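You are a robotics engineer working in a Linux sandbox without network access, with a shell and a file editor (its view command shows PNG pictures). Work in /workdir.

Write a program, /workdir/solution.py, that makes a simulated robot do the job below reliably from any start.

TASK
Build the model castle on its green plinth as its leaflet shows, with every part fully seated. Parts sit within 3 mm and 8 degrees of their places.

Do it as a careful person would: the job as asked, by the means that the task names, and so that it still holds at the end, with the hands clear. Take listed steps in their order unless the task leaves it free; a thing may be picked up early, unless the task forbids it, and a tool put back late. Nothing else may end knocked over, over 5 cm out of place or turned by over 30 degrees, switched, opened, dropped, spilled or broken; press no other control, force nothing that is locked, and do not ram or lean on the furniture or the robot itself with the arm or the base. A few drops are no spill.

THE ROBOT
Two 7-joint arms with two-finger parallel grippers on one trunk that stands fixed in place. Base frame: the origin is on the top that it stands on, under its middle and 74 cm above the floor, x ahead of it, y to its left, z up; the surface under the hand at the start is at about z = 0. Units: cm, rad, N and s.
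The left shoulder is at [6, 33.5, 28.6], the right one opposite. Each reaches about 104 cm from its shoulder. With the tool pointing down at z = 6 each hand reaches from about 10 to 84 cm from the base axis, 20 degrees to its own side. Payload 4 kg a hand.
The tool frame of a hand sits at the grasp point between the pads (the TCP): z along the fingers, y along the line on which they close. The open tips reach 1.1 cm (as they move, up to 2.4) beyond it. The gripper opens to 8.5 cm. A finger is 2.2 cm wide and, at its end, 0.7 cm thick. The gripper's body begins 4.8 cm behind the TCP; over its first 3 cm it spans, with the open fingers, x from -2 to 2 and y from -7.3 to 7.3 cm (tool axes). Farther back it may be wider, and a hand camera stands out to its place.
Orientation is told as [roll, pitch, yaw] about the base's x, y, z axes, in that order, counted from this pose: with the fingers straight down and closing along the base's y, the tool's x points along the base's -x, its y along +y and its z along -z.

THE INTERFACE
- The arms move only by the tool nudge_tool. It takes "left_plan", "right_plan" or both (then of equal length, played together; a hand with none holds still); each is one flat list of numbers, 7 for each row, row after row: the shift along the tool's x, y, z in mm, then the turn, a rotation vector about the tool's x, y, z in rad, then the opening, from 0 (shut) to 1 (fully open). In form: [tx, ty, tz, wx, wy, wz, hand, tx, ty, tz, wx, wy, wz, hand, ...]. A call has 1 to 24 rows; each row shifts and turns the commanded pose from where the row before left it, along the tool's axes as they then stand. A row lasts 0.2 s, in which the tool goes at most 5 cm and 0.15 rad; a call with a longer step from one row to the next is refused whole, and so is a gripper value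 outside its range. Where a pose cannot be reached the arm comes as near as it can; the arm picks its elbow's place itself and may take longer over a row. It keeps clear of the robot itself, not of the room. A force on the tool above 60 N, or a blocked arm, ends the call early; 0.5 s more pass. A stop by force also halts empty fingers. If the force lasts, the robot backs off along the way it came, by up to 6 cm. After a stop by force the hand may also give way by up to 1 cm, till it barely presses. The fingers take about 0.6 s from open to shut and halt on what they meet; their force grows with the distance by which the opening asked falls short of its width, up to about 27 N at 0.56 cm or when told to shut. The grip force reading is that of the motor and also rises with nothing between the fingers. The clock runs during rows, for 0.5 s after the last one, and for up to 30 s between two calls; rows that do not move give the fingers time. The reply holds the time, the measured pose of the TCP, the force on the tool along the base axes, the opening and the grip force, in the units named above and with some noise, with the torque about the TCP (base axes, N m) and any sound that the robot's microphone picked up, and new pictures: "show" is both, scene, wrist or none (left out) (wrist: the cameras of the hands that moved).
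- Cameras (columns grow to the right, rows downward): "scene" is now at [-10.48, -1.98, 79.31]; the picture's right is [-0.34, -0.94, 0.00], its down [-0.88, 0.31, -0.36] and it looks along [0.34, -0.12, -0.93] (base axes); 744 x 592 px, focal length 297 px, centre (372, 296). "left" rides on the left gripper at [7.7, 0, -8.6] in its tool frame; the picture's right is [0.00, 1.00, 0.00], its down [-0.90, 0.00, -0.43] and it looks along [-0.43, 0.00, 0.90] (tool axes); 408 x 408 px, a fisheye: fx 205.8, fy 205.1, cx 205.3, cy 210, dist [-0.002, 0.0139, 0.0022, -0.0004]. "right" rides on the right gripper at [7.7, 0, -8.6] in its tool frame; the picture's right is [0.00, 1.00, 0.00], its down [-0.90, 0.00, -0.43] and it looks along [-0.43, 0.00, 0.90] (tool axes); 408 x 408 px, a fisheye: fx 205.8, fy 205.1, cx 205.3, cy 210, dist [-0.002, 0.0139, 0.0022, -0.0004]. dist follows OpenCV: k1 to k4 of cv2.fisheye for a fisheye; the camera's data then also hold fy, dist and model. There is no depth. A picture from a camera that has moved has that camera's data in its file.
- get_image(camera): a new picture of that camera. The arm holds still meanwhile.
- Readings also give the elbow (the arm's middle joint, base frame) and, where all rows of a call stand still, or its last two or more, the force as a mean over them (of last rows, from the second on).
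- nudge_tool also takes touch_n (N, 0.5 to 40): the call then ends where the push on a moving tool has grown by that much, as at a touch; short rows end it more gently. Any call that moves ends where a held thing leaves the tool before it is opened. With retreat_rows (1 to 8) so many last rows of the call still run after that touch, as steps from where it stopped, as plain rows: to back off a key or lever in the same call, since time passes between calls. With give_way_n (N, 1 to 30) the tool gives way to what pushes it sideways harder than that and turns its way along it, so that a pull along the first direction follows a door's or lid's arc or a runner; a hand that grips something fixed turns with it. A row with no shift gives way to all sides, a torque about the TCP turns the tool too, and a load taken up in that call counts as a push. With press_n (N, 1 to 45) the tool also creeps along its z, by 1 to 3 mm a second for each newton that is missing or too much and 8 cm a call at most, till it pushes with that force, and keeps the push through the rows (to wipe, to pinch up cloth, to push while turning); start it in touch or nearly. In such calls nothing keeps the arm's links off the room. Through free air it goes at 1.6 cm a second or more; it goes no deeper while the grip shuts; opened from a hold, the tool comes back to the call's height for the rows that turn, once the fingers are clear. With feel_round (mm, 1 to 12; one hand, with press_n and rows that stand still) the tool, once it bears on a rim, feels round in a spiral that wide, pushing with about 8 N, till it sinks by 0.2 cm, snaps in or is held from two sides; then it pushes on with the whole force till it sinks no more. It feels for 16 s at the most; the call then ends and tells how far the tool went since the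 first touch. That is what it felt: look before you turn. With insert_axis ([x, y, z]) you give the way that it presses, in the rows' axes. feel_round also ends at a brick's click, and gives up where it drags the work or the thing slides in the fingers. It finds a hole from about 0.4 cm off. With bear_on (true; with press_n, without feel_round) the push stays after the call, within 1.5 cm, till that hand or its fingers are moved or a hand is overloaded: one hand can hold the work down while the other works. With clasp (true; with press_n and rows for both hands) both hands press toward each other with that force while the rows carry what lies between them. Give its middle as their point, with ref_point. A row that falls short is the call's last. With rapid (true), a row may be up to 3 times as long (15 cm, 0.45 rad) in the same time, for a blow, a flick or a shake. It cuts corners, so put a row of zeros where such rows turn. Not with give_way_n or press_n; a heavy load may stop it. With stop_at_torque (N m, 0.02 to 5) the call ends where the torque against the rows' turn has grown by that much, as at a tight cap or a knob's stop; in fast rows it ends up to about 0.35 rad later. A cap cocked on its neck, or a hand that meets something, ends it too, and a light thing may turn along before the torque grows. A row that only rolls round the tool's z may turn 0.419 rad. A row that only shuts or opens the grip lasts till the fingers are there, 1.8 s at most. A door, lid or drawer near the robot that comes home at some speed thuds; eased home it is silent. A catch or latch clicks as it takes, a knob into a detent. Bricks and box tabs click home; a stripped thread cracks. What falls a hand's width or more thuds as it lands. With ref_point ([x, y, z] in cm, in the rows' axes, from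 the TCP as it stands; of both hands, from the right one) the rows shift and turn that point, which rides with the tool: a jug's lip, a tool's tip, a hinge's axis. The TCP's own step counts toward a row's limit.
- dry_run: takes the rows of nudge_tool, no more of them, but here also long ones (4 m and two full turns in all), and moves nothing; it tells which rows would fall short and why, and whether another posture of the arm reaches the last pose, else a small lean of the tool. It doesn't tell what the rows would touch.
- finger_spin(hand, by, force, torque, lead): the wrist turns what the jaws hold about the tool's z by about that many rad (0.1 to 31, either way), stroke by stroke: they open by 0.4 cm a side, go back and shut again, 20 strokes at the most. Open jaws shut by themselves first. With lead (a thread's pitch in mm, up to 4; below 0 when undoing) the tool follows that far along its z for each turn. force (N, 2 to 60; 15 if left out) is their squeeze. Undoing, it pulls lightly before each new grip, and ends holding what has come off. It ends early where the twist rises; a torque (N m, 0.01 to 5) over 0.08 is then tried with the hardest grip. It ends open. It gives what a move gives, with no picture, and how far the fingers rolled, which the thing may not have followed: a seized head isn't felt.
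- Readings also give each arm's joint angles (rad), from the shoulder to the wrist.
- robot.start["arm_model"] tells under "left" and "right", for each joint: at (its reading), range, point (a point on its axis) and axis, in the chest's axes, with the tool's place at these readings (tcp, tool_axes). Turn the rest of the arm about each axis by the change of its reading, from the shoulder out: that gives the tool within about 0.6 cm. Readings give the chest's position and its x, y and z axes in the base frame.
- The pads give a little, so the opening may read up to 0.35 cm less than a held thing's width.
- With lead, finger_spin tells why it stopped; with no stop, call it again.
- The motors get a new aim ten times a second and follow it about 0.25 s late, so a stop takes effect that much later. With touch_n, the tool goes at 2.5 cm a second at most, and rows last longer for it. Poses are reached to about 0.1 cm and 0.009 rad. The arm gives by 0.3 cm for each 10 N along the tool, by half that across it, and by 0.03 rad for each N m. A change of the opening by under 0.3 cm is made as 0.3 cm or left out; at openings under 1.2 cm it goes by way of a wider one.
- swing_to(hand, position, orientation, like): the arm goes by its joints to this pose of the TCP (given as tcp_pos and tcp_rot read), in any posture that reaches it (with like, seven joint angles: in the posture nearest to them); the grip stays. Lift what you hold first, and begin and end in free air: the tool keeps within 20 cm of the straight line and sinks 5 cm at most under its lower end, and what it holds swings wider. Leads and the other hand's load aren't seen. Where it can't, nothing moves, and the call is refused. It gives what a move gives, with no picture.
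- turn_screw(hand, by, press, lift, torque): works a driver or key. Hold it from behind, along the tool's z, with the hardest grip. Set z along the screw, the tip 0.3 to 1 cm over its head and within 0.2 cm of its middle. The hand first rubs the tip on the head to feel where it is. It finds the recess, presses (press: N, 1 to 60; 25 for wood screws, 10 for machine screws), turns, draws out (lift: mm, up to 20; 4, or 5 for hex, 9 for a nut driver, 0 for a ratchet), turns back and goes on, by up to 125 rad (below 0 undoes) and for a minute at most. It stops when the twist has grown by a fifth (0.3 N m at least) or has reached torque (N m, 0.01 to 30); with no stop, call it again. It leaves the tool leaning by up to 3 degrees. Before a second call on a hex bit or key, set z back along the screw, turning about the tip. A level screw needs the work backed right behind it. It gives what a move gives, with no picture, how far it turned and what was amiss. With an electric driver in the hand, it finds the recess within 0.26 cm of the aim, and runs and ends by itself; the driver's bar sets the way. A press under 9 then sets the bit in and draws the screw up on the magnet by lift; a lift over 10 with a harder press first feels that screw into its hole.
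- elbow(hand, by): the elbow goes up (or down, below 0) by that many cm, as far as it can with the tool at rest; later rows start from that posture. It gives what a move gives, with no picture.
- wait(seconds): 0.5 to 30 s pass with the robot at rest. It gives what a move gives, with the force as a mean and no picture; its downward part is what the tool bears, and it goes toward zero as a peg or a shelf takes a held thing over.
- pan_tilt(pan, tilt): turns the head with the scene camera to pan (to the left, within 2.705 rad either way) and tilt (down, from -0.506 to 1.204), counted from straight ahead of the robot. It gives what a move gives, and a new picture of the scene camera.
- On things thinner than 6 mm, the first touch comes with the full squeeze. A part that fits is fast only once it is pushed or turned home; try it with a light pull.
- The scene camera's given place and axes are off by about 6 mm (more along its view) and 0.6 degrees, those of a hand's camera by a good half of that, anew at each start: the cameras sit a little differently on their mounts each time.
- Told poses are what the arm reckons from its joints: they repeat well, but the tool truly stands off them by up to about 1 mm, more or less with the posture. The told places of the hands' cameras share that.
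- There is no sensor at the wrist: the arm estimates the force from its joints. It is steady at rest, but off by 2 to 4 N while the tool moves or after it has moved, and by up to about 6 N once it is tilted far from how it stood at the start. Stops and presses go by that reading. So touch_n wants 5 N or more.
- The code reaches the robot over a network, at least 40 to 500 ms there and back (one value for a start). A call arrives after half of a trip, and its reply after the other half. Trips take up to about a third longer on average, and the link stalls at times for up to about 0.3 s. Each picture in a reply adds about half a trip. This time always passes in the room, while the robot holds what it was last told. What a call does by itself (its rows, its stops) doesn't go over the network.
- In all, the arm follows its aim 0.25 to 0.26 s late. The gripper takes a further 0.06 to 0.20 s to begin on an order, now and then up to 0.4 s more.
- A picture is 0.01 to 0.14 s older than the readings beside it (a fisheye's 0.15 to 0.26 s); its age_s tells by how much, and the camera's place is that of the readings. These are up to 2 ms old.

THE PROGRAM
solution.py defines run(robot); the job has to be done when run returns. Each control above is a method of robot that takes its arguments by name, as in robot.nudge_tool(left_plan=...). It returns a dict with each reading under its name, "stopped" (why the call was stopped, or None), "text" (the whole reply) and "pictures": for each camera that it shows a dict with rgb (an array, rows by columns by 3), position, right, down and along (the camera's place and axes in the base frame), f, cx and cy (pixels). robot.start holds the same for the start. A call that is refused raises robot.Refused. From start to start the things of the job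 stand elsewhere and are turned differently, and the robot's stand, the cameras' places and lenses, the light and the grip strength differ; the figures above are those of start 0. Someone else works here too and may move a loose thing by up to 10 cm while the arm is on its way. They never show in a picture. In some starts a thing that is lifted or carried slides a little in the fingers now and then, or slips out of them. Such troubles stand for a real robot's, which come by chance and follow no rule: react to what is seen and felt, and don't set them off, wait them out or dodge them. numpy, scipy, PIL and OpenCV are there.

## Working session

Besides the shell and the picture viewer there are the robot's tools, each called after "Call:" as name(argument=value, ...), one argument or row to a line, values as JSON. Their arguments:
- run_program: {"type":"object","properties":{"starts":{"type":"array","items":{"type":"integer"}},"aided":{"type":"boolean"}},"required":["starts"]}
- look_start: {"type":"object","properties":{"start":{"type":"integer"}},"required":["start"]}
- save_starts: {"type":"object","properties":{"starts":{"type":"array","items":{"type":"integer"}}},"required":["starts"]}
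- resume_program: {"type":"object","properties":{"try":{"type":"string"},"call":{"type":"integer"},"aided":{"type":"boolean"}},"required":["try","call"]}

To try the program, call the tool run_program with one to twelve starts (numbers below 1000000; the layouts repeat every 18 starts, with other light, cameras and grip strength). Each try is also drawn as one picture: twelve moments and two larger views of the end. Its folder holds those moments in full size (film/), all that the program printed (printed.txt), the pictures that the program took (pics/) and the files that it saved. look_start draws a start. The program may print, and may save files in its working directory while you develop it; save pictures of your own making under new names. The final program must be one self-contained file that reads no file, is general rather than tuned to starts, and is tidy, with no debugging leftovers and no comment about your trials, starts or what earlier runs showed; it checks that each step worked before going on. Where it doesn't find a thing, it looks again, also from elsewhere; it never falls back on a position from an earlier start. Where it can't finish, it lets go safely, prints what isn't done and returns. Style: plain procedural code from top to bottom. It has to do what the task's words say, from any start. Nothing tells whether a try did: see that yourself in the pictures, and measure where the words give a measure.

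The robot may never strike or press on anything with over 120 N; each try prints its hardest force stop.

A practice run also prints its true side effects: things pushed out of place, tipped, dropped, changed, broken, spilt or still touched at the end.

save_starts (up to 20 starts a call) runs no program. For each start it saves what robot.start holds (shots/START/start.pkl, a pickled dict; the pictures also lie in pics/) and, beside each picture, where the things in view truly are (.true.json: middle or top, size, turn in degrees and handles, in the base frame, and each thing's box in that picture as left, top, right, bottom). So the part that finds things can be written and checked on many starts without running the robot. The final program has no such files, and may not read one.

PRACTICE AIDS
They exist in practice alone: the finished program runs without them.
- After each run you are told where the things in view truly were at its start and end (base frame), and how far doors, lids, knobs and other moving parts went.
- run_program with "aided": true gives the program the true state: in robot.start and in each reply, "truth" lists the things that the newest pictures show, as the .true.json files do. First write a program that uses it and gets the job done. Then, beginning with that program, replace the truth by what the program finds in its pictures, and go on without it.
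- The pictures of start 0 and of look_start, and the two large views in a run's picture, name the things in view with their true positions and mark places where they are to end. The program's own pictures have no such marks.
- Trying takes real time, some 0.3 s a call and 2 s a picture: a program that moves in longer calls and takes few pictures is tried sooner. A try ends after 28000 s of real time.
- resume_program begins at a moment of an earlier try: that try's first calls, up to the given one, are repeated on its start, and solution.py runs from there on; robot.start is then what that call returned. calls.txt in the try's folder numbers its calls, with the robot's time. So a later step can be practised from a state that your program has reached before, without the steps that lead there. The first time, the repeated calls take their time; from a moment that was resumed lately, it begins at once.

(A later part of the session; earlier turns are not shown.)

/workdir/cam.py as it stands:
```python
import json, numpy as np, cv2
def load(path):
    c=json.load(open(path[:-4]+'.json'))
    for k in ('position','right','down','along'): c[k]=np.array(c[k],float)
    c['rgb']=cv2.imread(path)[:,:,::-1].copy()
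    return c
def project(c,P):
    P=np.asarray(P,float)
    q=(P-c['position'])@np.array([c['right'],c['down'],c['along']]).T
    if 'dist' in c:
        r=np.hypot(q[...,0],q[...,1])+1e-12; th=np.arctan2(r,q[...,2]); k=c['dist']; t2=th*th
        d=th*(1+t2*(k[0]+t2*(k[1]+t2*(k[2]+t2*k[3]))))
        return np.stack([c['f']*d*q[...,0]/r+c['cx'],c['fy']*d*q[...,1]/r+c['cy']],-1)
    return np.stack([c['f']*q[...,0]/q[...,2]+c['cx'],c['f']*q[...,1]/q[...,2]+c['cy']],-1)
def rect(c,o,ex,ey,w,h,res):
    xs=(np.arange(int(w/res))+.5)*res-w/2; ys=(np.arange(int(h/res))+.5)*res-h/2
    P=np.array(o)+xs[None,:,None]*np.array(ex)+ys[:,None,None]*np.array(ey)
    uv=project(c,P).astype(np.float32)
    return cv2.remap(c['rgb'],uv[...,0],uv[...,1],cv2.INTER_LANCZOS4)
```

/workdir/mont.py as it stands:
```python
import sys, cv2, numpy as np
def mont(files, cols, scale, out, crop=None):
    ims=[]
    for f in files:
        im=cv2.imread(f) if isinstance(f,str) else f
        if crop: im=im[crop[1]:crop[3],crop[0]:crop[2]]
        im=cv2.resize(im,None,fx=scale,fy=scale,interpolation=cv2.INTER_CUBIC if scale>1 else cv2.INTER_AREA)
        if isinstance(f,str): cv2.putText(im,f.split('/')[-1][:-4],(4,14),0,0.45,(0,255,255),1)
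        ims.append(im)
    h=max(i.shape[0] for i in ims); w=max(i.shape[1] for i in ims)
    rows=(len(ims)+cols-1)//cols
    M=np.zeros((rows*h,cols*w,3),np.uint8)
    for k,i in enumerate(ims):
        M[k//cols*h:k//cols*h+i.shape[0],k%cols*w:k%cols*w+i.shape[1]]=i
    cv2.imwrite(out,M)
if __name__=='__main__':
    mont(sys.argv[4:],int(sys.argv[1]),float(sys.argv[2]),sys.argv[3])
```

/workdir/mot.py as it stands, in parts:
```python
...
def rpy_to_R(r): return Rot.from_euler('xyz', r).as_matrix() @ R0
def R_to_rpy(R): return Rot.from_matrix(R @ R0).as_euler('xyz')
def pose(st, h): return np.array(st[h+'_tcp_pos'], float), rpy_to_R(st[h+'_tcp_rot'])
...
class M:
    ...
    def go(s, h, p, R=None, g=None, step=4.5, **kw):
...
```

```bash
cd /workdir; grep -v "^\(left\|right\) to" runs/004_start4/printed.txt | cut -c1-150; ls runs/004_start4/pics/*.png | wc -l; python3 -c "
from mont import mont
import glob
fs=sorted(glob.glob('runs/004_start4/pics/*.png'))[3:]
print(len(fs))
mont(fs[:35],7,0.66,'v/a.png'); mont(fs[35:],7,0.66,'v/b.png')"
```

```text
===== short castle wall
grip 1.2 31.1
stopped stopped in row 5 (right hand): the arm was blocked; the commanded pose is now the measured one
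stopped stopped in row 2 (right hand): the arm was blocked (forearm on something outside); the commanded pose is now the measured one
===== long castle wall
grip 1.2 31.2
===== portcullis
grip 0.4 27.1
===== castle keep
grip 4.0 31.3
stopped stopped in row 3 (right hand): the arm was blocked (forearm on something outside); the commanded pose is now the measured one
stopped stopped in row 3 (right hand): the arm was blocked (forearm on something outside); the commanded pose is now the measured one
stopped stopped in row 3 (right hand): the arm was blocked (forearm on something outside); the commanded pose is now the measured one
stopped stopped in row 11 (right hand): the arm was blocked (forearm on something outside); the commanded pose is now the measured one
stopped stopped in row 2 (right hand): the arm was blocked (forearm on something outside); the commanded pose is now the measured one
===== keep battlement
grip 4.6 30.7
stopped stopped in row 5 (right hand): the arm was blocked (forearm on something outside); the commanded pose is now the measured one
stopped stopped in row 2 (right hand): the arm was blocked; the commanded pose is now the measured one
stopped stopped in row 3 (right hand): the arm was blocked (forearm on something outside); the commanded pose is now the measured one
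stopped stopped in row 4 (right hand): the arm was blocked (forearm on something outside); the commanded pose is now the measured one
stopped stopped in row 2 (right hand): the arm was blocked (forearm on something outside); the commanded pose is now the measured one
===== red flag
stopped stopped in row 2 (right hand): the arm was blocked (forearm on something outside); the commanded pose is now the measured one
grip 0.48 28.3
===== castle gate
stopped stopped in row 17 (right hand): the arm was blocked (forearm on something outside); the commanded pose is now the measured one
grip 0.0 25.1
stopped stopped in row 13 (left hand): the arm was blocked; the commanded pose is now the measured one
stopped stopped in row 2 (left hand): the arm was blocked (hand on something outside); the commanded pose is now the measured one
stopped stopped in row 2 (left hand): the arm was blocked; the commanded pose is now the measured one
stopped stopped in row 2 (left hand): the arm was blocked; the commanded pose is now the measured one
stopped stopped in row 3 (right hand): the arm was blocked (upper arm on something outside); the commanded pose is now the measured one
===== gatehouse top
stopped stopped in row 2 (right hand): the arm was blocked (forearm on something outside); the commanded pose is now the measured one
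grip 0.0 24.9
stopped stopped in row 3 (right hand): the arm was blocked (upper arm on something outside); the commanded pose is now the measured one
===== grey tower foot
stopped stopped in row 2 (right hand): the arm was blocked (upper arm on something outside); the commanded pose is now the measured one
grip 4.36 30.7
stopped stopped in row 3 (right hand): the arm was blocked (upper arm on something outside); the commanded pose is now the measured one
===== white turret
stopped stopped in row 2 (right hand): the arm was blocked (upper arm on something outside); the commanded pose is now the measured one
grip 0.0 25.0
stopped stopped in row 3 (right hand): the arm was blocked (upper arm on something outside); the commanded pose is now the measured one
===== blue turret roof
stopped stopped in row 2 (right hand): the arm was blocked (upper arm on something outside); the commanded pose is now the measured one
grip 4.24 29.7
stopped stopped in row 2 (left hand): the held thing left the tool; the commanded pose is now the measured one
stopped stopped in row 3 (right hand): the arm was blocked (upper arm on something outside); the commanded pose is now the measured one
stopped stopped in row 5 (left hand): the force on the tool passed its limit at 67 N (the readings are from after the stop); the commanded pose is now
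80
77
```

View /workdir/v/a.png

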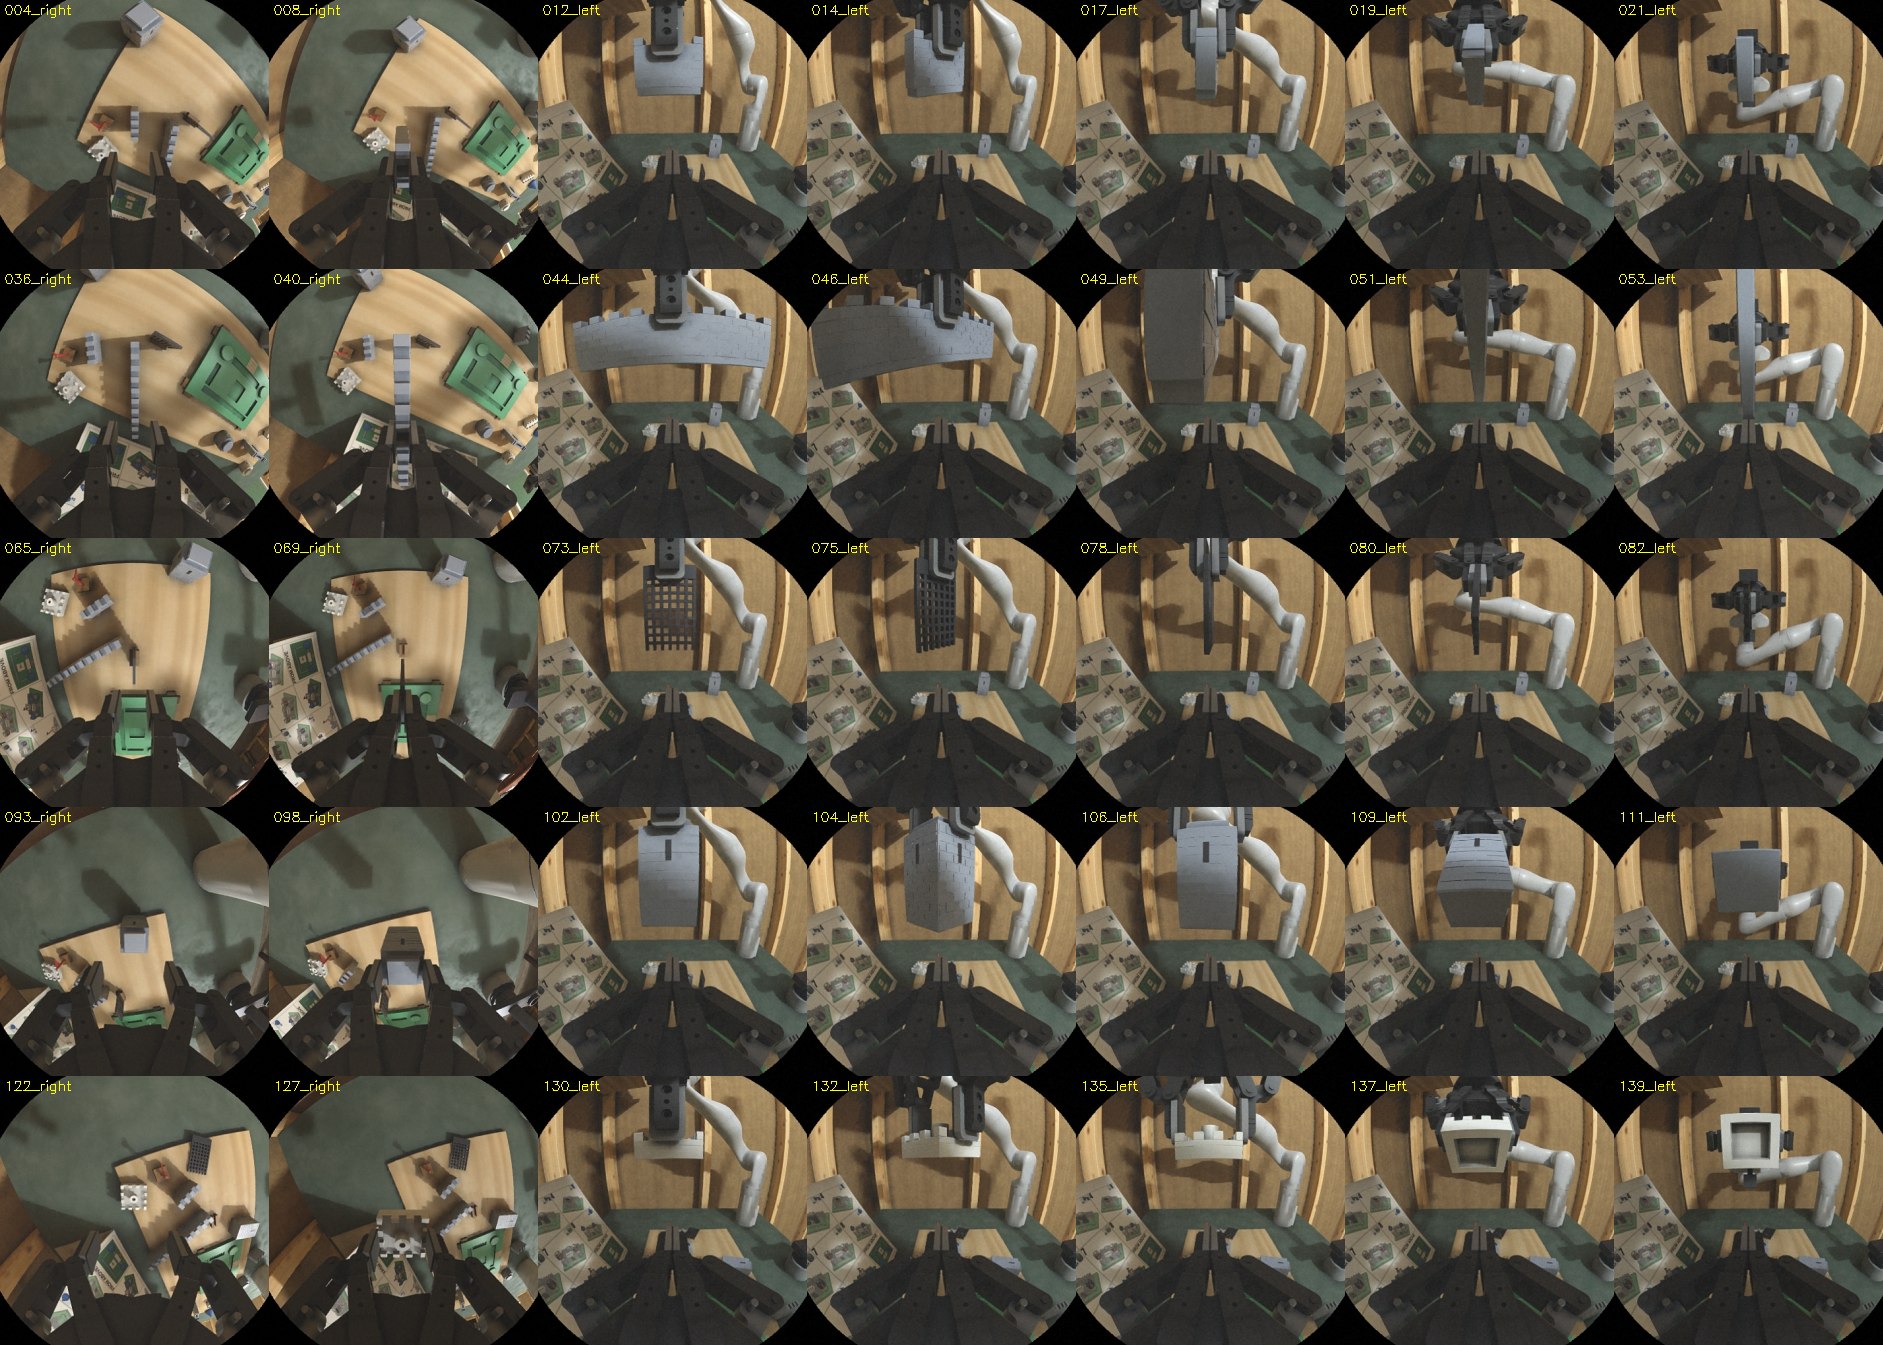

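View /workdir/v/b.png

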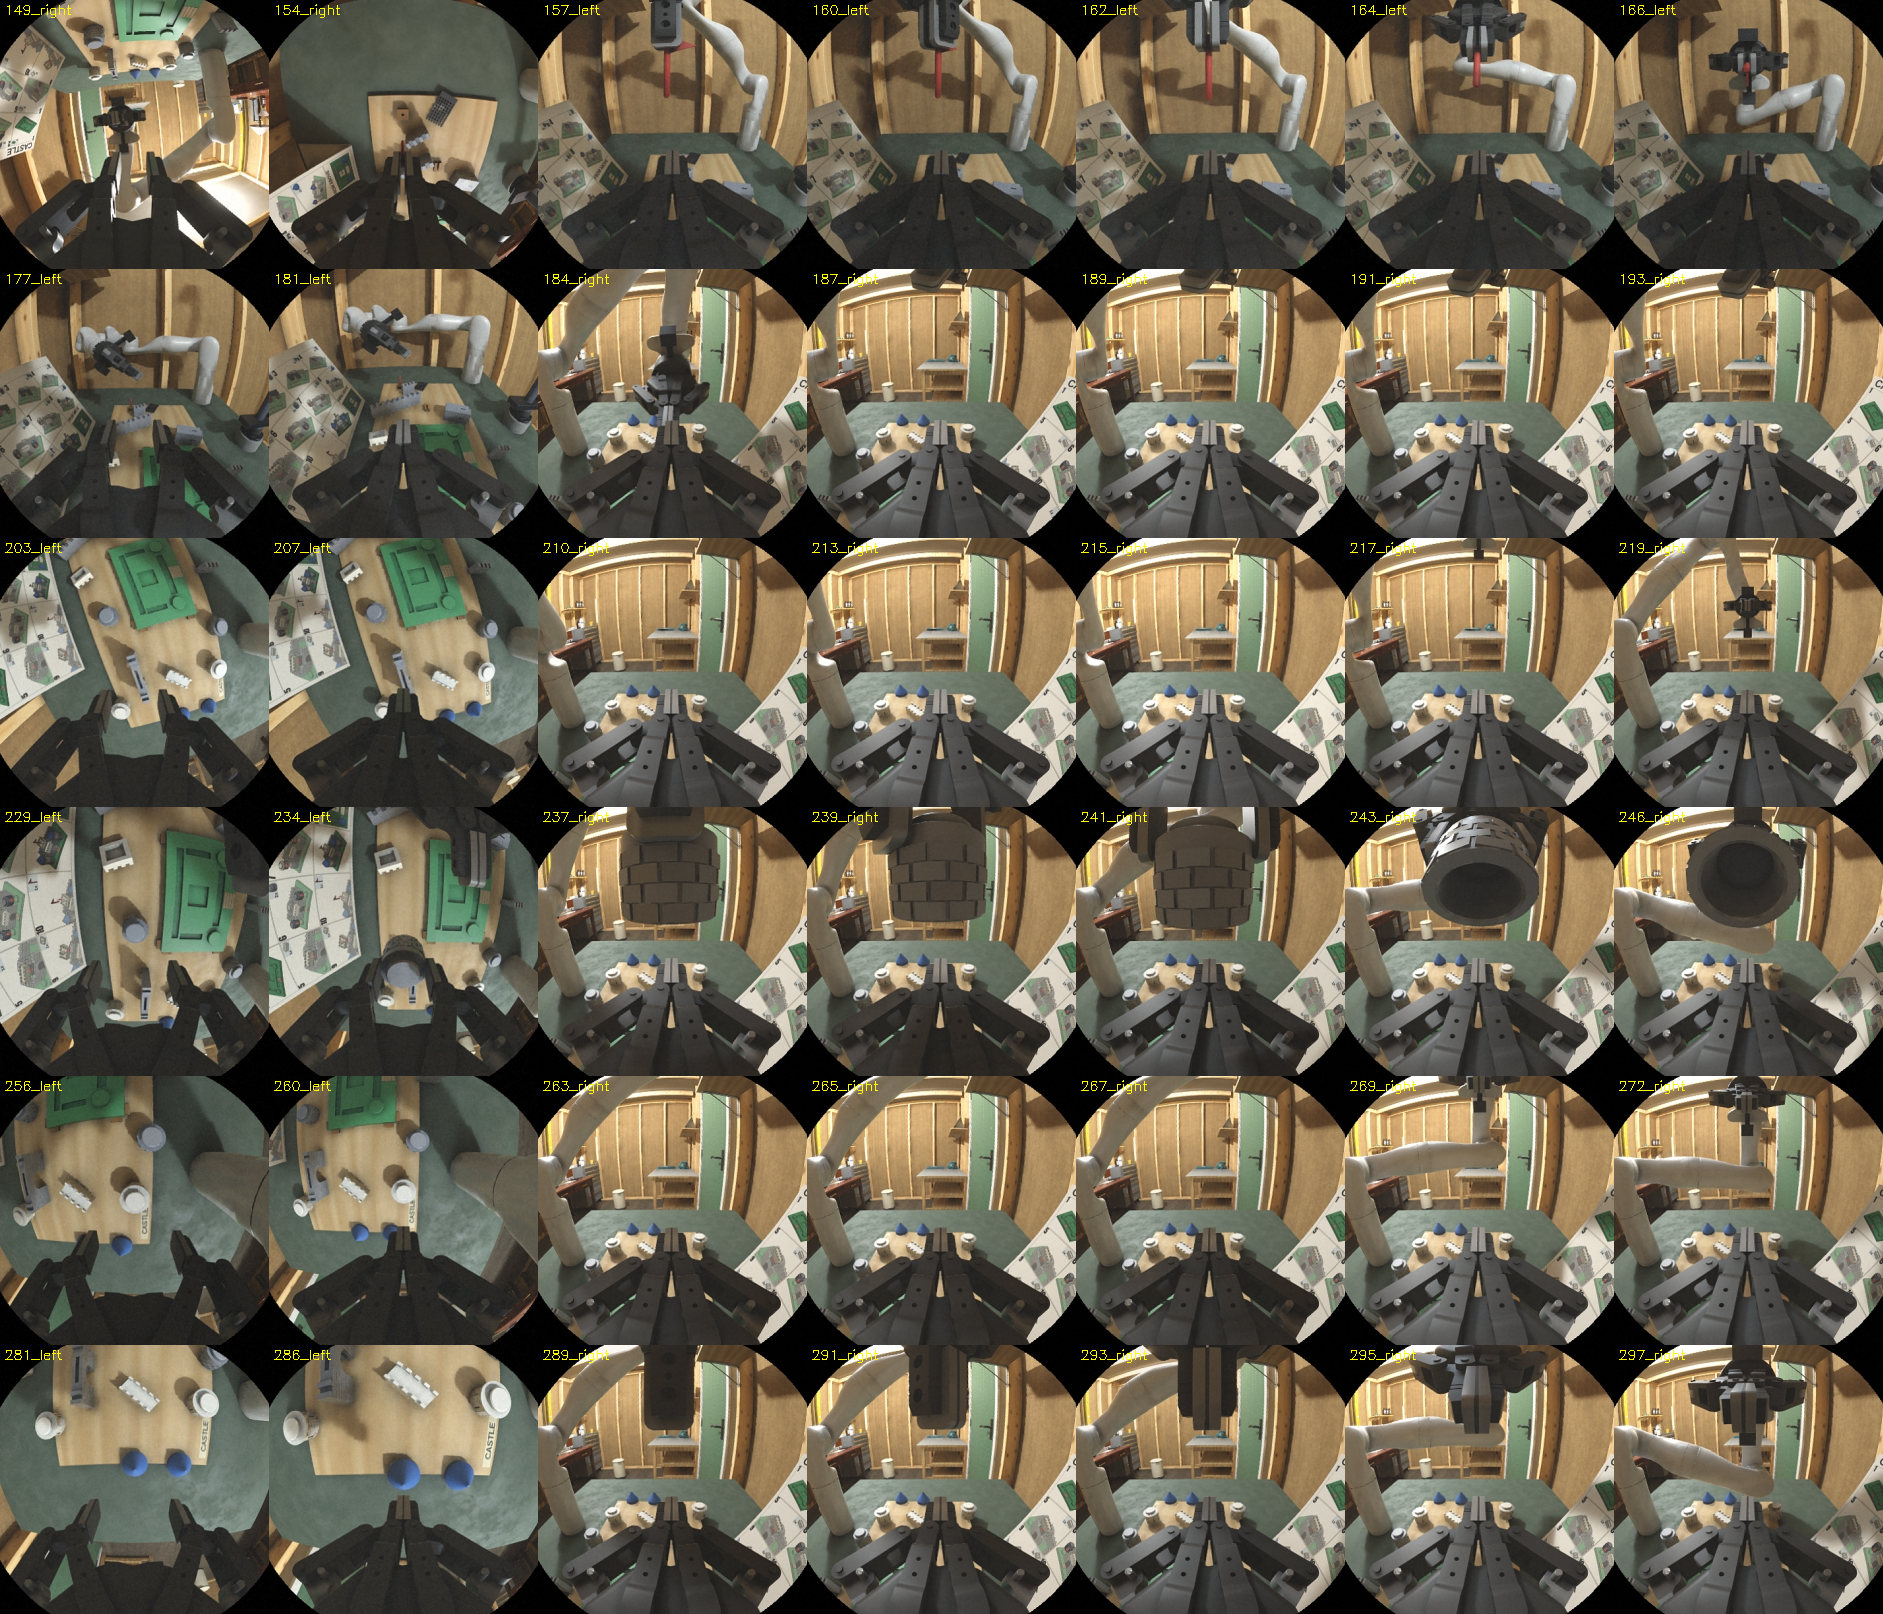

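```bash
cd /workdir; cat > tr.py <<'EOF'
import json, pickle, numpy as np
def things(s):
    out=[];seen=set()
    for c in ['scene','left','right']:
        for t in json.load(open(f'/workdir/shots/{s}/pics/000_{c}.true.json'))['things']:
            k=(t['name'],tuple(t['centre']))
            if k not in seen: seen.add(k); out.append(t)
    return out
def plinth(s):
    g=[t for t in things(s) if t['name']=='castle gate'][0]['centre']
    return np.array([g[0]-10.5,g[1]-21.5])
def start(s): return pickle.load(open(f'/workdir/shots/{s}/start.pkl','rb'))
EOF
python3 -c "
from cam import *; from tr import *; from mont import mont
ims=[]
for s in range(18):
    c=load(f'shots/{s}/pics/000_scene.png'); p=plinth(s); d=start(s)
    im=rect(c,[p[0],p[1],0],[0,-1,0],[-1,0,0],150,110,0.33)[:,:,::-1].copy()
    for y in (-60,60): cv2.line(im,(int((75-y)/.33),0),(int((75-y)/.33),400),(0,0,255),1)
    for x in (-45,45): cv2.line(im,(0,int((55-x)/.33)),(500,int((55-x)/.33)),(0,0,255),1)
    cv2.putText(im,str(s),(4,20),0,.7,(0,255,255),2)
    ims.append(im); print(s,p,d['right_elbow'],d['left_elbow'],d['right_joint angles'],d['left_joint angles'])
mont(ims,4,1,'v/a.png')"
```

```text
0 [30.5 -8.5] [25.01, -45.21, 64.11] [18.41, 34.4, 68.79] [-0.527, 0.579, -1.194, 1.527, 0.543, 1.403, 2.442] [-0.054, 0.311, -0.689, 1.426, 0.197, 1.475, 2.512]
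1 [30.5 -3.5] [20.31, -47.8, 65.3] [22.39, 31.81, 67.31] [-0.75, 0.525, -1.396, 1.452, 0.517, 1.587, 2.532] [0.11, 0.41, -0.595, 1.503, 0.234, 1.302, 2.416]
2 [30.5  1.5] [17.92, -35.89, 68.91] [26.39, 39.9, 64.69] [-0.178, 0.304, -0.796, 1.504, 0.216, 1.424, 2.515] [-0.288, 0.55, -0.906, 1.489, 0.438, 1.319, 2.485]
3 [30.5  1.5] [13.7, -30.5, 69.9] [20.7, 45.69, 65.9] [0.38, 0.197, -0.342, 1.55, 0.068, 1.405, 2.414] [-0.665, 0.494, -1.197, 1.58, 0.466, 1.389, 2.566]
4 [30.5 11.5] [17.6, -23.2, 67.78] [20.51, 24.5, 67.22] [0.738, 0.368, -0.052, 1.576, 0.021, 1.196, 2.346] [0.586, 0.394, 1.211, 1.534, -0.37, 1.468, -2.505]
5 [30.5 -3.5] [19.0, -36.3, 68.5] [17.5, 34.59, 68.99] [-0.19, 0.335, -0.803, 1.628, 0.25, 1.285, 2.487] [-0.084, 0.29, -0.609, 1.681, 0.175, 1.227, 2.578]
6 [25.5  1.5] [16.8, -25.88, 68.61] [17.99, 49.81, 65.2] [0.621, 0.314, -0.162, 1.564, 0.052, 1.267, 2.349] [-0.899, 0.529, -1.391, 1.695, 0.532, 1.372, 2.56]
7 [25.5 11.5] [16.1, -26.59, 68.91] [22.99, 31.7, 67.01] [0.609, 0.29, -0.188, 1.405, 0.054, 1.452, 2.346] [0.117, 0.408, 0.656, 1.545, -0.257, 1.278, -2.567]
8 [25.5 16.5] [19.0, -17.49, 65.51] [17.09, 30.8, 69.11] [0.902, 0.501, 0.002, 1.37, -0.003, 1.271, 2.241] [0.262, 0.26, 0.789, 1.733, -0.195, 1.229, -2.567]
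9 [25.5  6.5] [16.71, -24.1, 68.29] [16.1, 57.99, 60.9] [0.733, 0.337, -0.061, 1.475, 0.021, 1.33, 2.346] [1.92, -0.71, 1.19, 1.667, 0.658, 1.738, 2.433]
10 [30.5 -8.5] [16.7, -36.9, 69.1] [22.78, 32.2, 67.1] [-0.281, 0.284, -0.869, 1.531, 0.218, 1.426, 2.541] [0.089, 0.421, -0.642, 1.482, 0.255, 1.325, 2.393]
11 [30.5  1.5] [21.21, -32.1, 67.8] [22.6, 49.58, 63.51] [0.098, 0.379, -0.6, 1.422, 0.211, 1.405, 2.445] [2.313, -0.606, 1.36, 1.682, 0.592, 1.597, 2.162]
12 [25.5 -3.5] [18.91, -35.59, 68.6] [9.71, 33.01, 70.51] [-0.145, 0.326, -0.78, 1.532, 0.232, 1.377, 2.489] [0.15, 0.094, -0.463, 1.627, 0.042, 1.431, 2.524]
13 [30.5 11.5] [19.51, -34.41, 68.4] [25.11, 20.7, 63.99] [-0.054, 0.339, -0.717, 1.464, 0.223, 1.419, 2.473] [0.616, 0.555, 1.22, 1.428, -0.518, 1.511, -2.56]
14 [30.5  1.5] [13.8, -27.79, 69.59] [23.0, 16.81, 63.48] [0.641, 0.225, -0.07, 1.484, 0.017, 1.433, 2.429] [0.806, 0.576, 1.339, 1.655, -0.572, 1.374, -2.524]
15 [30.5 11.5] [15.9, -26.71, 69.01] [25.49, 29.01, 65.61] [0.618, 0.284, -0.157, 1.492, 0.045, 1.367, 2.363] [0.243, 0.482, 0.946, 1.473, -0.393, 1.388, -2.423]
16 [30.5  1.5] [22.71, -26.7, 66.69] [12.8, 37.8, 69.79] [0.389, 0.442, -0.316, 1.377, 0.136, 1.34, 2.433] [-0.515, 0.209, -0.934, 1.759, 0.176, 1.262, 2.681]
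17 [30.5 11.5] [16.19, -26.41, 68.9] [18.31, 49.61, 65.19] [0.618, 0.295, -0.168, 1.491, 0.051, 1.363, 2.354] [-0.88, 0.529, -1.435, 1.6, 0.529, 1.475, 2.55]
```

View /workdir/v/a.png

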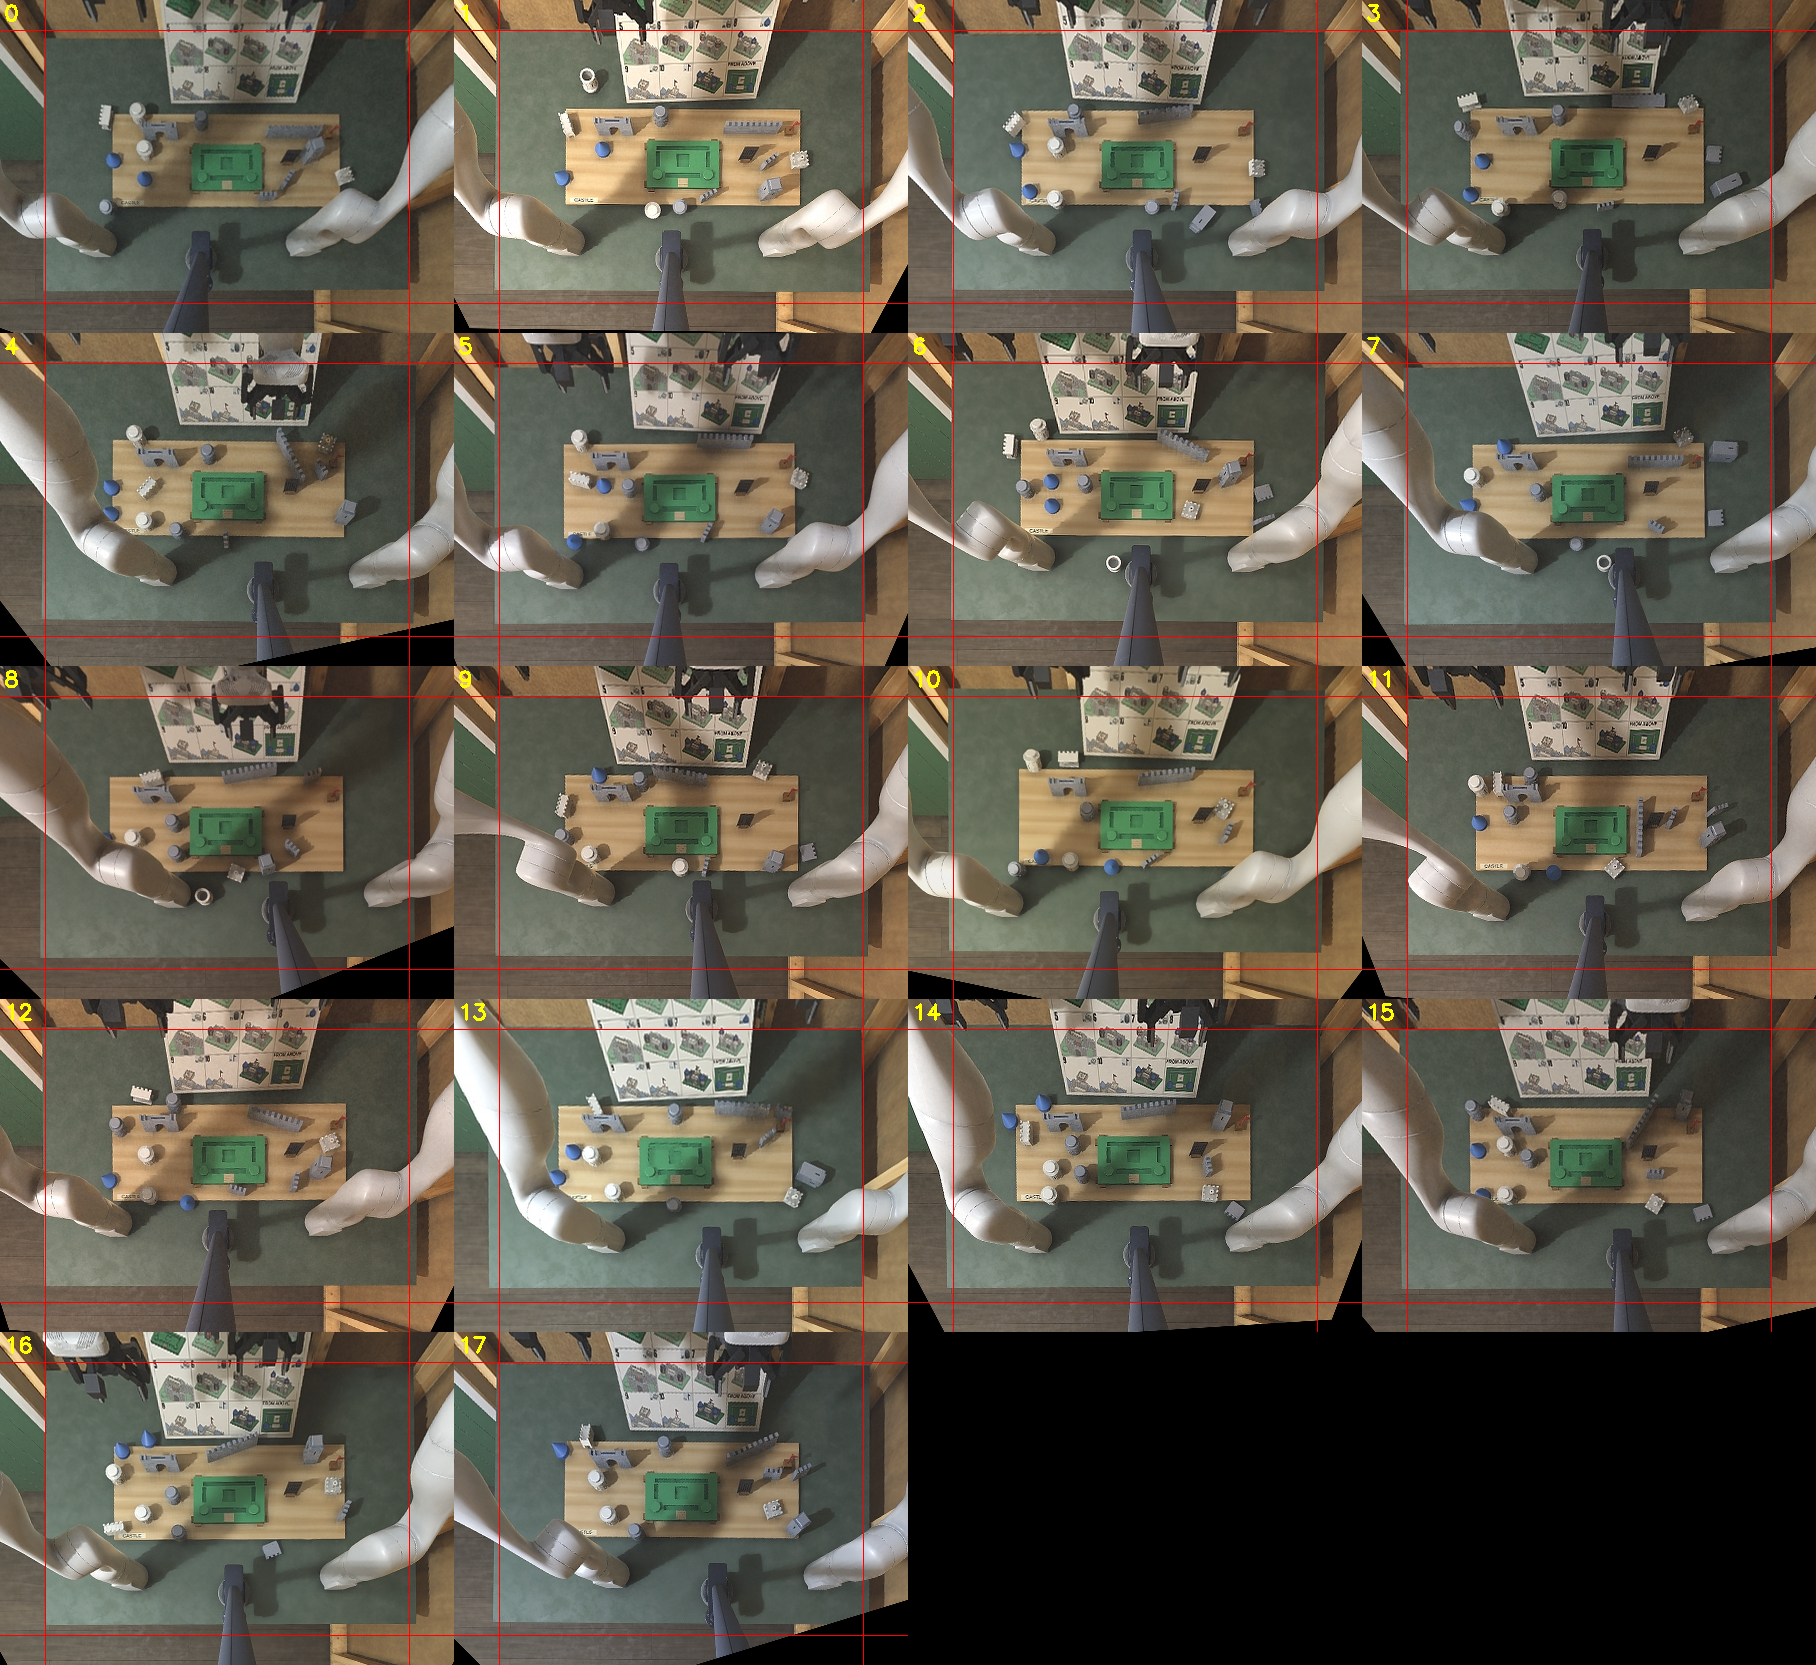

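Call:
save_starts(
  starts=[18,19,21,25,26,28,36,1000,5003,77777],
)

```text
shots/18: start.pkl, pics/000_scene.true.json, pics/000_right.true.json, pics/000_left.true.json
shots/19: start.pkl, pics/000_scene.true.json, pics/000_right.true.json, pics/000_left.true.json
shots/21: start.pkl, pics/000_scene.true.json, pics/000_right.true.json, pics/000_left.true.json
shots/25: start.pkl, pics/000_scene.true.json, pics/000_right.true.json, pics/000_left.true.json
shots/26: start.pkl, pics/000_scene.true.json, pics/000_right.true.json, pics/000_left.true.json
shots/28: start.pkl, pics/000_scene.true.json, pics/000_right.true.json, pics/000_left.true.json
shots/36: start.pkl, pics/000_scene.true.json, pics/000_right.true.json, pics/000_left.true.json
shots/1000: start.pkl, pics/000_scene.true.json, pics/000_right.true.json, pics/000_left.true.json
shots/5003: start.pkl, pics/000_scene.true.json, pics/000_right.true.json, pics/000_left.true.json
shots/77777: start.pkl, pics/000_scene.true.json, pics/000_right.true.json, pics/000_left.true.json
```

```bash
cd /workdir; python3 -c "
from tr import *
for s in (18,19,21,25,26,28,36,1000,5003,77777):
    a=things(s); b=things(s%18)
    d=max(min(np.linalg.norm(np.array(x['centre'])-y['centre'])+abs(x['yaw']-y['yaw'])/10 for y in b if y['name']==x['name']) for x in a if any(y['name']==x['name'] for y in b))
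    A=start(s);B=start(s%18)
    print(s,s%18,round(d,2),A['left_tcp_pos'],B['left_tcp_pos'],A['head pan, tilt'],B['head pan, tilt'],A['pictures']['scene']['f'],A['pictures']['left']['f'],A['pictures']['left']['dist'],A['pictures']['left']['cx'],A['pictures']['left']['rgb'].shape)
from mot import *
for s in range(18):
    d=start(s)
    o=[]
    for h in ('left','right'):
        p,R=pose(d,h); c=d['pictures'][h]
        o+=[np.round(R.T@(c['position']-p),2),np.round(R.T@c['along'],3)]
    print(s,*o)
"
```

```text
18 0 0.1 [45.3, 7.77, 32.15] [43.31, 15.37, 34.98] [-0.138, 1.091] [-0.346, 1.201] 311.8 205.8 [-0.002   0.0139  0.0022 -0.0004] 205.3 (408, 408, 3)
19 1 0.0 [44.34, 12.05, 32.79] [44.53, 11.19, 28.12] [0.103, 1.045] [-0.014, 1.052] 281.2 205.8 [-0.002   0.0139  0.0022 -0.0004] 205.3 (408, 408, 3)
21 3 0.0 [47.22, 26.97, 27.87] [46.31, 28.37, 29.58] [-0.047, 1.138] [-0.031, 1.096] 384.2 205.8 [-0.002   0.0139  0.0022 -0.0004] 205.3 (408, 408, 3)
25 7 0.0 [42.77, 40.15, 25.91] [48.59, 47.39, 26.8] [0.169, 1.166] [0.171, 1.175] 317.5 205.8 [-0.002   0.0139  0.0022 -0.0004] 205.3 (408, 408, 3)
26 8 0.1 [39.2, 49.0, 35.6] [42.28, 46.28, 27.52] [0.442, 1.033] [0.377, 1.114] 361.0 205.8 [-0.002   0.0139  0.0022 -0.0004] 205.3 (408, 408, 3)
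28 10 0.1 [44.4, 12.14, 32.42] [44.63, 10.85, 28.64] [-0.105, 1.141] [-0.208, 1.107] 304.0 205.8 [-0.002   0.0139  0.0022 -0.0004] 205.3 (408, 408, 3)
36 0 0.0 [44.88, 10.07, 31.45] [43.31, 15.37, 34.98] [-0.178, 1.155] [-0.346, 1.201] 320.0 205.8 [-0.002   0.0139  0.0022 -0.0004] 205.3 (408, 408, 3)
1000 10 0.1 [43.16, 15.7, 28.84] [44.63, 10.85, 28.64] [-0.159, 1.201] [-0.208, 1.107] 312.6 205.8 [-0.002   0.0139  0.0022 -0.0004] 205.3 (408, 408, 3)
5003 17 0.0 [47.25, 39.65, 27.17] [44.17, 31.76, 31.66] [0.422, 1.166] [0.297, 1.037] 296.9 205.8 [-0.002   0.0139  0.0022 -0.0004] 205.3 (408, 408, 3)
77777 17 0.0 [46.45, 37.79, 25.95] [44.17, 31.76, 31.66] [0.251, 1.061] [0.297, 1.037] 363.3 205.8 [-0.002   0.0139  0.0022 -0.0004] 205.3 (408, 408, 3)
0 [ 7.64  0.   -8.55] [-0.431 -0.001  0.902] [ 7.72  0.03 -8.6 ] [-0.432 -0.001  0.902]
1 [ 7.66 -0.03 -8.56] [-0.431 -0.001  0.902] [ 7.7   0.04 -8.61] [-0.431  0.     0.902]
2 [ 7.67  0.03 -8.55] [-0.431 -0.     0.902] [ 7.69 -0.01 -8.62] [-0.43   0.     0.903]
3 [ 7.68  0.01 -8.56] [-0.43  -0.     0.903] [ 7.7  -0.02 -8.63] [-0.429 -0.     0.903]
4 [ 7.68  0.01 -8.57] [-0.434  0.001  0.901] [ 7.68 -0.01 -8.61] [-0.433  0.001  0.902]
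5 [ 7.71  0.03 -8.57] [-0.43   0.     0.903] [ 7.66  0.   -8.62] [-0.43   0.     0.903]
6 [ 7.7  -0.01 -8.6 ] [-0.43  -0.     0.903] [ 7.66  0.01 -8.59] [-0.43  -0.     0.903]
7 [ 7.7   0.02 -8.61] [-0.429 -0.001  0.903] [ 7.68 -0.02 -8.61] [-0.43   0.     0.903]
8 [ 7.68  0.04 -8.6 ] [-0.431 -0.     0.903] [ 7.66 -0.   -8.65] [-0.429 -0.001  0.903]
9 [ 7.62 -0.02 -8.6 ] [-0.431  0.001  0.903] [ 7.7 -0.  -8.6] [-0.431 -0.     0.902]
10 [ 7.68  0.   -8.56] [-0.43   0.001  0.903] [ 7.67 -0.01 -8.63] [-0.429  0.001  0.903]
11 [ 7.7   0.04 -8.59] [-0.429  0.001  0.903] [ 7.67  0.01 -8.61] [-0.429  0.001  0.903]
12 [ 7.68 -0.02 -8.57] [-0.43  -0.     0.903] [ 7.71  0.01 -8.59] [-0.43  -0.001  0.903]
13 [ 7.7  -0.05 -8.57] [-0.43   0.002  0.903] [ 7.66  0.01 -8.63] [-0.429  0.     0.903]
14 [ 7.7  -0.02 -8.57] [-0.431 -0.     0.902] [ 7.64  0.01 -8.55] [-0.431  0.     0.902]
15 [ 7.7  -0.   -8.61] [-0.431  0.001  0.902] [ 7.66  0.   -8.61] [-0.431  0.002  0.902]
16 [ 7.64  0.   -8.58] [-0.43   0.     0.903] [ 7.69  0.   -8.61] [-0.43  -0.001  0.903]
17 [ 7.66  0.02 -8.57] [-0.431 -0.     0.902] [ 7.71 -0.02 -8.6 ] [-0.432 -0.     0.902]
```

```bash
cd /workdir; cat > kin.py <<'EOF'
import numpy as np
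from scipy.spatial.transform import Rotation as Rot
def fk(model, q, base=np.array([0,0,28.57])):
    R=np.eye(3); t=np.zeros(3); pts=[]; axes=[]
    for a,p,at,qi in zip(model['axis'],model['point'],model['at'],q):
        a=np.array(a)/np.linalg.norm(a); p=np.array(p)
        pts.append(R@p+t+base); axes.append(R@a)
        Ri=Rot.from_rotvec(a*(qi-at)).as_matrix()
        t=R@(p-Ri@p)+t; R=R@Ri
    return R@np.array(model['tcp'])+t+base, R@np.array(model['tool_axes']).T, np.array(pts), np.array(axes)
if __name__=='__main__':
    from tr import *
    np.set_printoptions(precision=3,suppress=True)
    for s in (0,9):
      d=start(s)
      for h in ('left','right'):
        p,R,pts,ax=fk(d['arm_model'][h],np.zeros(7))
        print(h,p,'\n',R,'\n',np.hstack([pts,ax]))
EOF
python3 kin.py
```

```text
left [  5.998  32.873 133.037] 
 [[-1.  0.  0.]
 [-0. -1. -0.]
 [ 0. -0.  1.]] 
 [[  6.     33.     15.74    0.      0.     -1.   ]
 [  5.999  33.541  28.57    0.      1.      0.   ]
 [  5.993  34.175  49.614   0.     -0.      1.   ]
 [  5.992  33.543  70.647   0.      1.      0.   ]
 [  5.986  32.901  91.5     0.     -0.      1.   ]
 [  5.99   32.878 102.087   0.      1.      0.   ]
 [  5.996  32.865 118.837   0.     -0.      1.   ]]
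right [  6.013 -32.866 133.038] 
 [[-1. -0.  0.]
 [ 0. -1. -0.]
 [ 0. -0.  1.]] 
 [[  6.    -33.     15.74    0.      0.      1.   ]
 [  5.998 -33.533  28.57   -0.      1.      0.   ]
 [  6.003 -34.173  49.611   0.     -0.     -1.   ]
 [  5.997 -33.528  70.65    0.      1.      0.   ]
 [  5.997 -32.897  91.489  -0.      0.     -1.   ]
 [  6.001 -32.877 102.088   0.      1.      0.   ]
 [  6.004 -32.861 118.828  -0.      0.     -1.   ]]
left [  5.997  32.867 133.03 ] 
 [[-1.  0.  0.]
 [-0. -1. -0.]
 [ 0.  0.  1.]] 
 [[  6.     33.     15.74    0.      0.     -1.   ]
 [  5.998  33.531  28.57   -0.      1.      0.   ]
 [  6.001  34.175  49.61   -0.     -0.      1.   ]
 [  6.     33.537  70.646  -0.      1.     -0.   ]
 [  5.994  32.901  91.487   0.     -0.      1.   ]
 [  5.999  32.883 102.08   -0.      1.     -0.   ]
 [  5.998  32.867 118.82    0.     -0.      1.   ]]
right [  5.99  -32.875 133.032] 
 [[-1. -0.  0.]
 [ 0. -1. -0.]
 [ 0. -0.  1.]] 
 [[  6.    -33.     15.74    0.      0.      1.   ]
 [  6.    -33.538  28.57    0.      1.      0.   ]
 [  6.002 -34.173  49.616  -0.     -0.     -1.   ]
 [  6.001 -33.54   70.647   0.      1.     -0.   ]
 [  6.001 -32.902  91.487   0.      0.     -1.   ]
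 [  5.997 -32.878 102.082   0.      1.      0.   ]
 [  5.997 -32.869 118.832  -0.      0.     -1.   ]]
```

```bash
cd /workdir; cat > dev.py <<'EOF'
"""Logging proxy for the robot (development only)."""
import pickle, os, time
class Log:
    def __init__(s, robot, verbose=False):
        s._r=robot; s.start=robot.start; s.Refused=robot.Refused; s.log=[]; s.verbose=verbose
        s._f=open('log.pkl','wb'); s.n=0
        pickle.dump(('start',{},{k:v for k,v in robot.start.items() if k!='pictures'}),s._f)
    def __getattr__(s,name):
        f=getattr(s._r,name)
        def call(**kw):
            s.n+=1
            try: r=f(**kw)
            except s.Refused as e:
                pickle.dump((name,kw,{'refused':str(e)}),s._f); s._f.flush(); print('  [%d] REFUSED'%s.n,name,str(e)[:300]); raise
            pickle.dump((name,kw,{k:v for k,v in r.items() if k!='pictures'}),s._f); s._f.flush()
            return r
        return call
def read(run):
    out=[]
    with open(run+'/log.pkl','rb') as f:
        while True:
            try: out.append(pickle.load(f))
            except EOFError: return out
EOF
cat >> kin.py <<'EOF'
SIGN={'left':np.array([-1,1,1,1,1,1,1.]),'right':np.array([1,1,-1,1,-1,1,-1.])}
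SH={'left':np.array([6,33.,28.57]),'right':np.array([6,-33.,28.57])}
L1,L2,L3=42.08,31.44,30.95
LIM=np.array([3.054,2.199,3.054,2.53,3.054,2.042,3.054])
def ik(h,p,R,sw):
    """all 4 branches for swivel sw (0 = elbow up)"""
    W=np.array(p)-L3*R[:,2]; d=W-SH[h]; D=np.linalg.norm(d); e=d/D
    c=(L1*L1+D*D-L2*L2)/(2*L1*D)
    if abs(c)>1: return []
    up=np.array([0,0,1.])-e*e[2]; up/=np.linalg.norm(up)
    o=up*np.cos(sw)+np.cross(e,up)*np.sin(sw)
    u=e*c+o*np.sqrt(1-c*c); f=(d-L1*u)/L2
    n=np.cross(o,e)
    Ru=np.array([np.cross(n,u),n,u]).T; Rf=np.array([np.cross(n,f),n,f]).T
    a=Rot.from_matrix(Ru).as_euler('ZYZ'); b=Rot.from_matrix(Rf.T@R@np.diag([-1,-1,1.])).as_euler('ZYZ')
    out=[]
    for fa in (0,1):
        for fb in (0,1):
            A=a*[1,-1,1]+[np.pi,0,np.pi] if fa else a
            B=b*[1,-1,1]+[np.pi,0,np.pi] if fb else b
            q=np.r_[A,np.arccos(np.clip(u@f,-1,1)),B]*SIGN[h]
            out.append((q+np.pi)%(2*np.pi)-np.pi)
    return out
def swivel(h,q,model):
    p,R,pts,ax=fk(model,q)
    d=pts[5]-SH[h]; e=d/np.linalg.norm(d)
    up=np.array([0,0,1.])-e*e[2]; up/=np.linalg.norm(up)
    o=pts[3]-SH[h]
    return np.arctan2(o@np.cross(e,up),o@up)
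EOF
cat > solution.py <<'EOF'
import sys, os, json
sys.path.insert(0, '/workdir')
import numpy as np
from mot import *
from kin import *
from dev import Log
np.set_printoptions(precision=2,suppress=True,linewidth=200)
def run(robot):
    robot=Log(robot); m = M(robot); AM=robot.start['arm_model']
    def rep(h):
        q=np.array(m.st[h+'_joint angles']); print('   q',q,'sw %.2f'%swivel(h,q,AM[h]),'elbow',m.st[h+'_elbow'], 'fkerr', fk(AM[h],q)[0]-m.st[h+'_tcp_pos'])
    def swing(h,p,R,sw,br=0):
        q=ik(h,p,R,sw)[br]; print('swing want',q)
        try: m.st=robot.swing_to(hand=h,position=[float(x) for x in p],orientation=[float(x) for x in R_to_rpy(R)],like=[float(x) for x in q])
        except robot.Refused: return
        print('  t',m.st['time'],m.st['stopped'],pose(m.st,h)[0]-p); rep(h)
    h='left'; rep(h)
    r=robot.dry_run(left_plan=[0,0,100,0,0,0,1, 0,0,0,0,0,3,1]); print(r.keys(), r['text'])
    r=robot.dry_run(left_plan=[300,200,100,0,0,0,1]); print(r['text'])
    m.go('right',[40,-35,30]); rep('right')
    for sw in (0,0.6,-0.6):
        swing(h,np.array([40,20,25.]),rpy_to_R([0,0,np.pi/2]),sw)
        m.go(h,[40,20,25]); rep(h)
        m.go(h,[40,20,15]); rep(h)
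        m.go(h,[40,20,25]); rep(h)
        m.go(h,[30,0,25]); rep(h)
        m.go(h,[40,20,25]); rep(h)
    print(m.st['text'])
    swing(h,np.array([40,20,25.]),rpy_to_R([0,0,np.pi/2]),0)
    for y in (2.5,3.5,4.5,5.5,6.3):
        m.go(h,[40,20,25],rpy_to_R([0,0,y])); rep(h)
    swing(h,np.array([40,20,25.]),rpy_to_R([0,0,-1.5]),0)
    swing(h,np.array([40,20,25.]),rpy_to_R([0,0,0.5]),0)
    # trunk pictures
    for p,yaw,t in (([25,0,22],np.pi,0.7),([20,14,22],np.pi+0.6,0.7),([6,15,25],np.pi*1.5,0.3),([22,0,42],np.pi,0.8)):
        R=rpy_to_R([0,-t,yaw]); swing(h,np.array(p,float),R,0); robot.get_image(camera=h)
EOF
```

```text
(no output)
```

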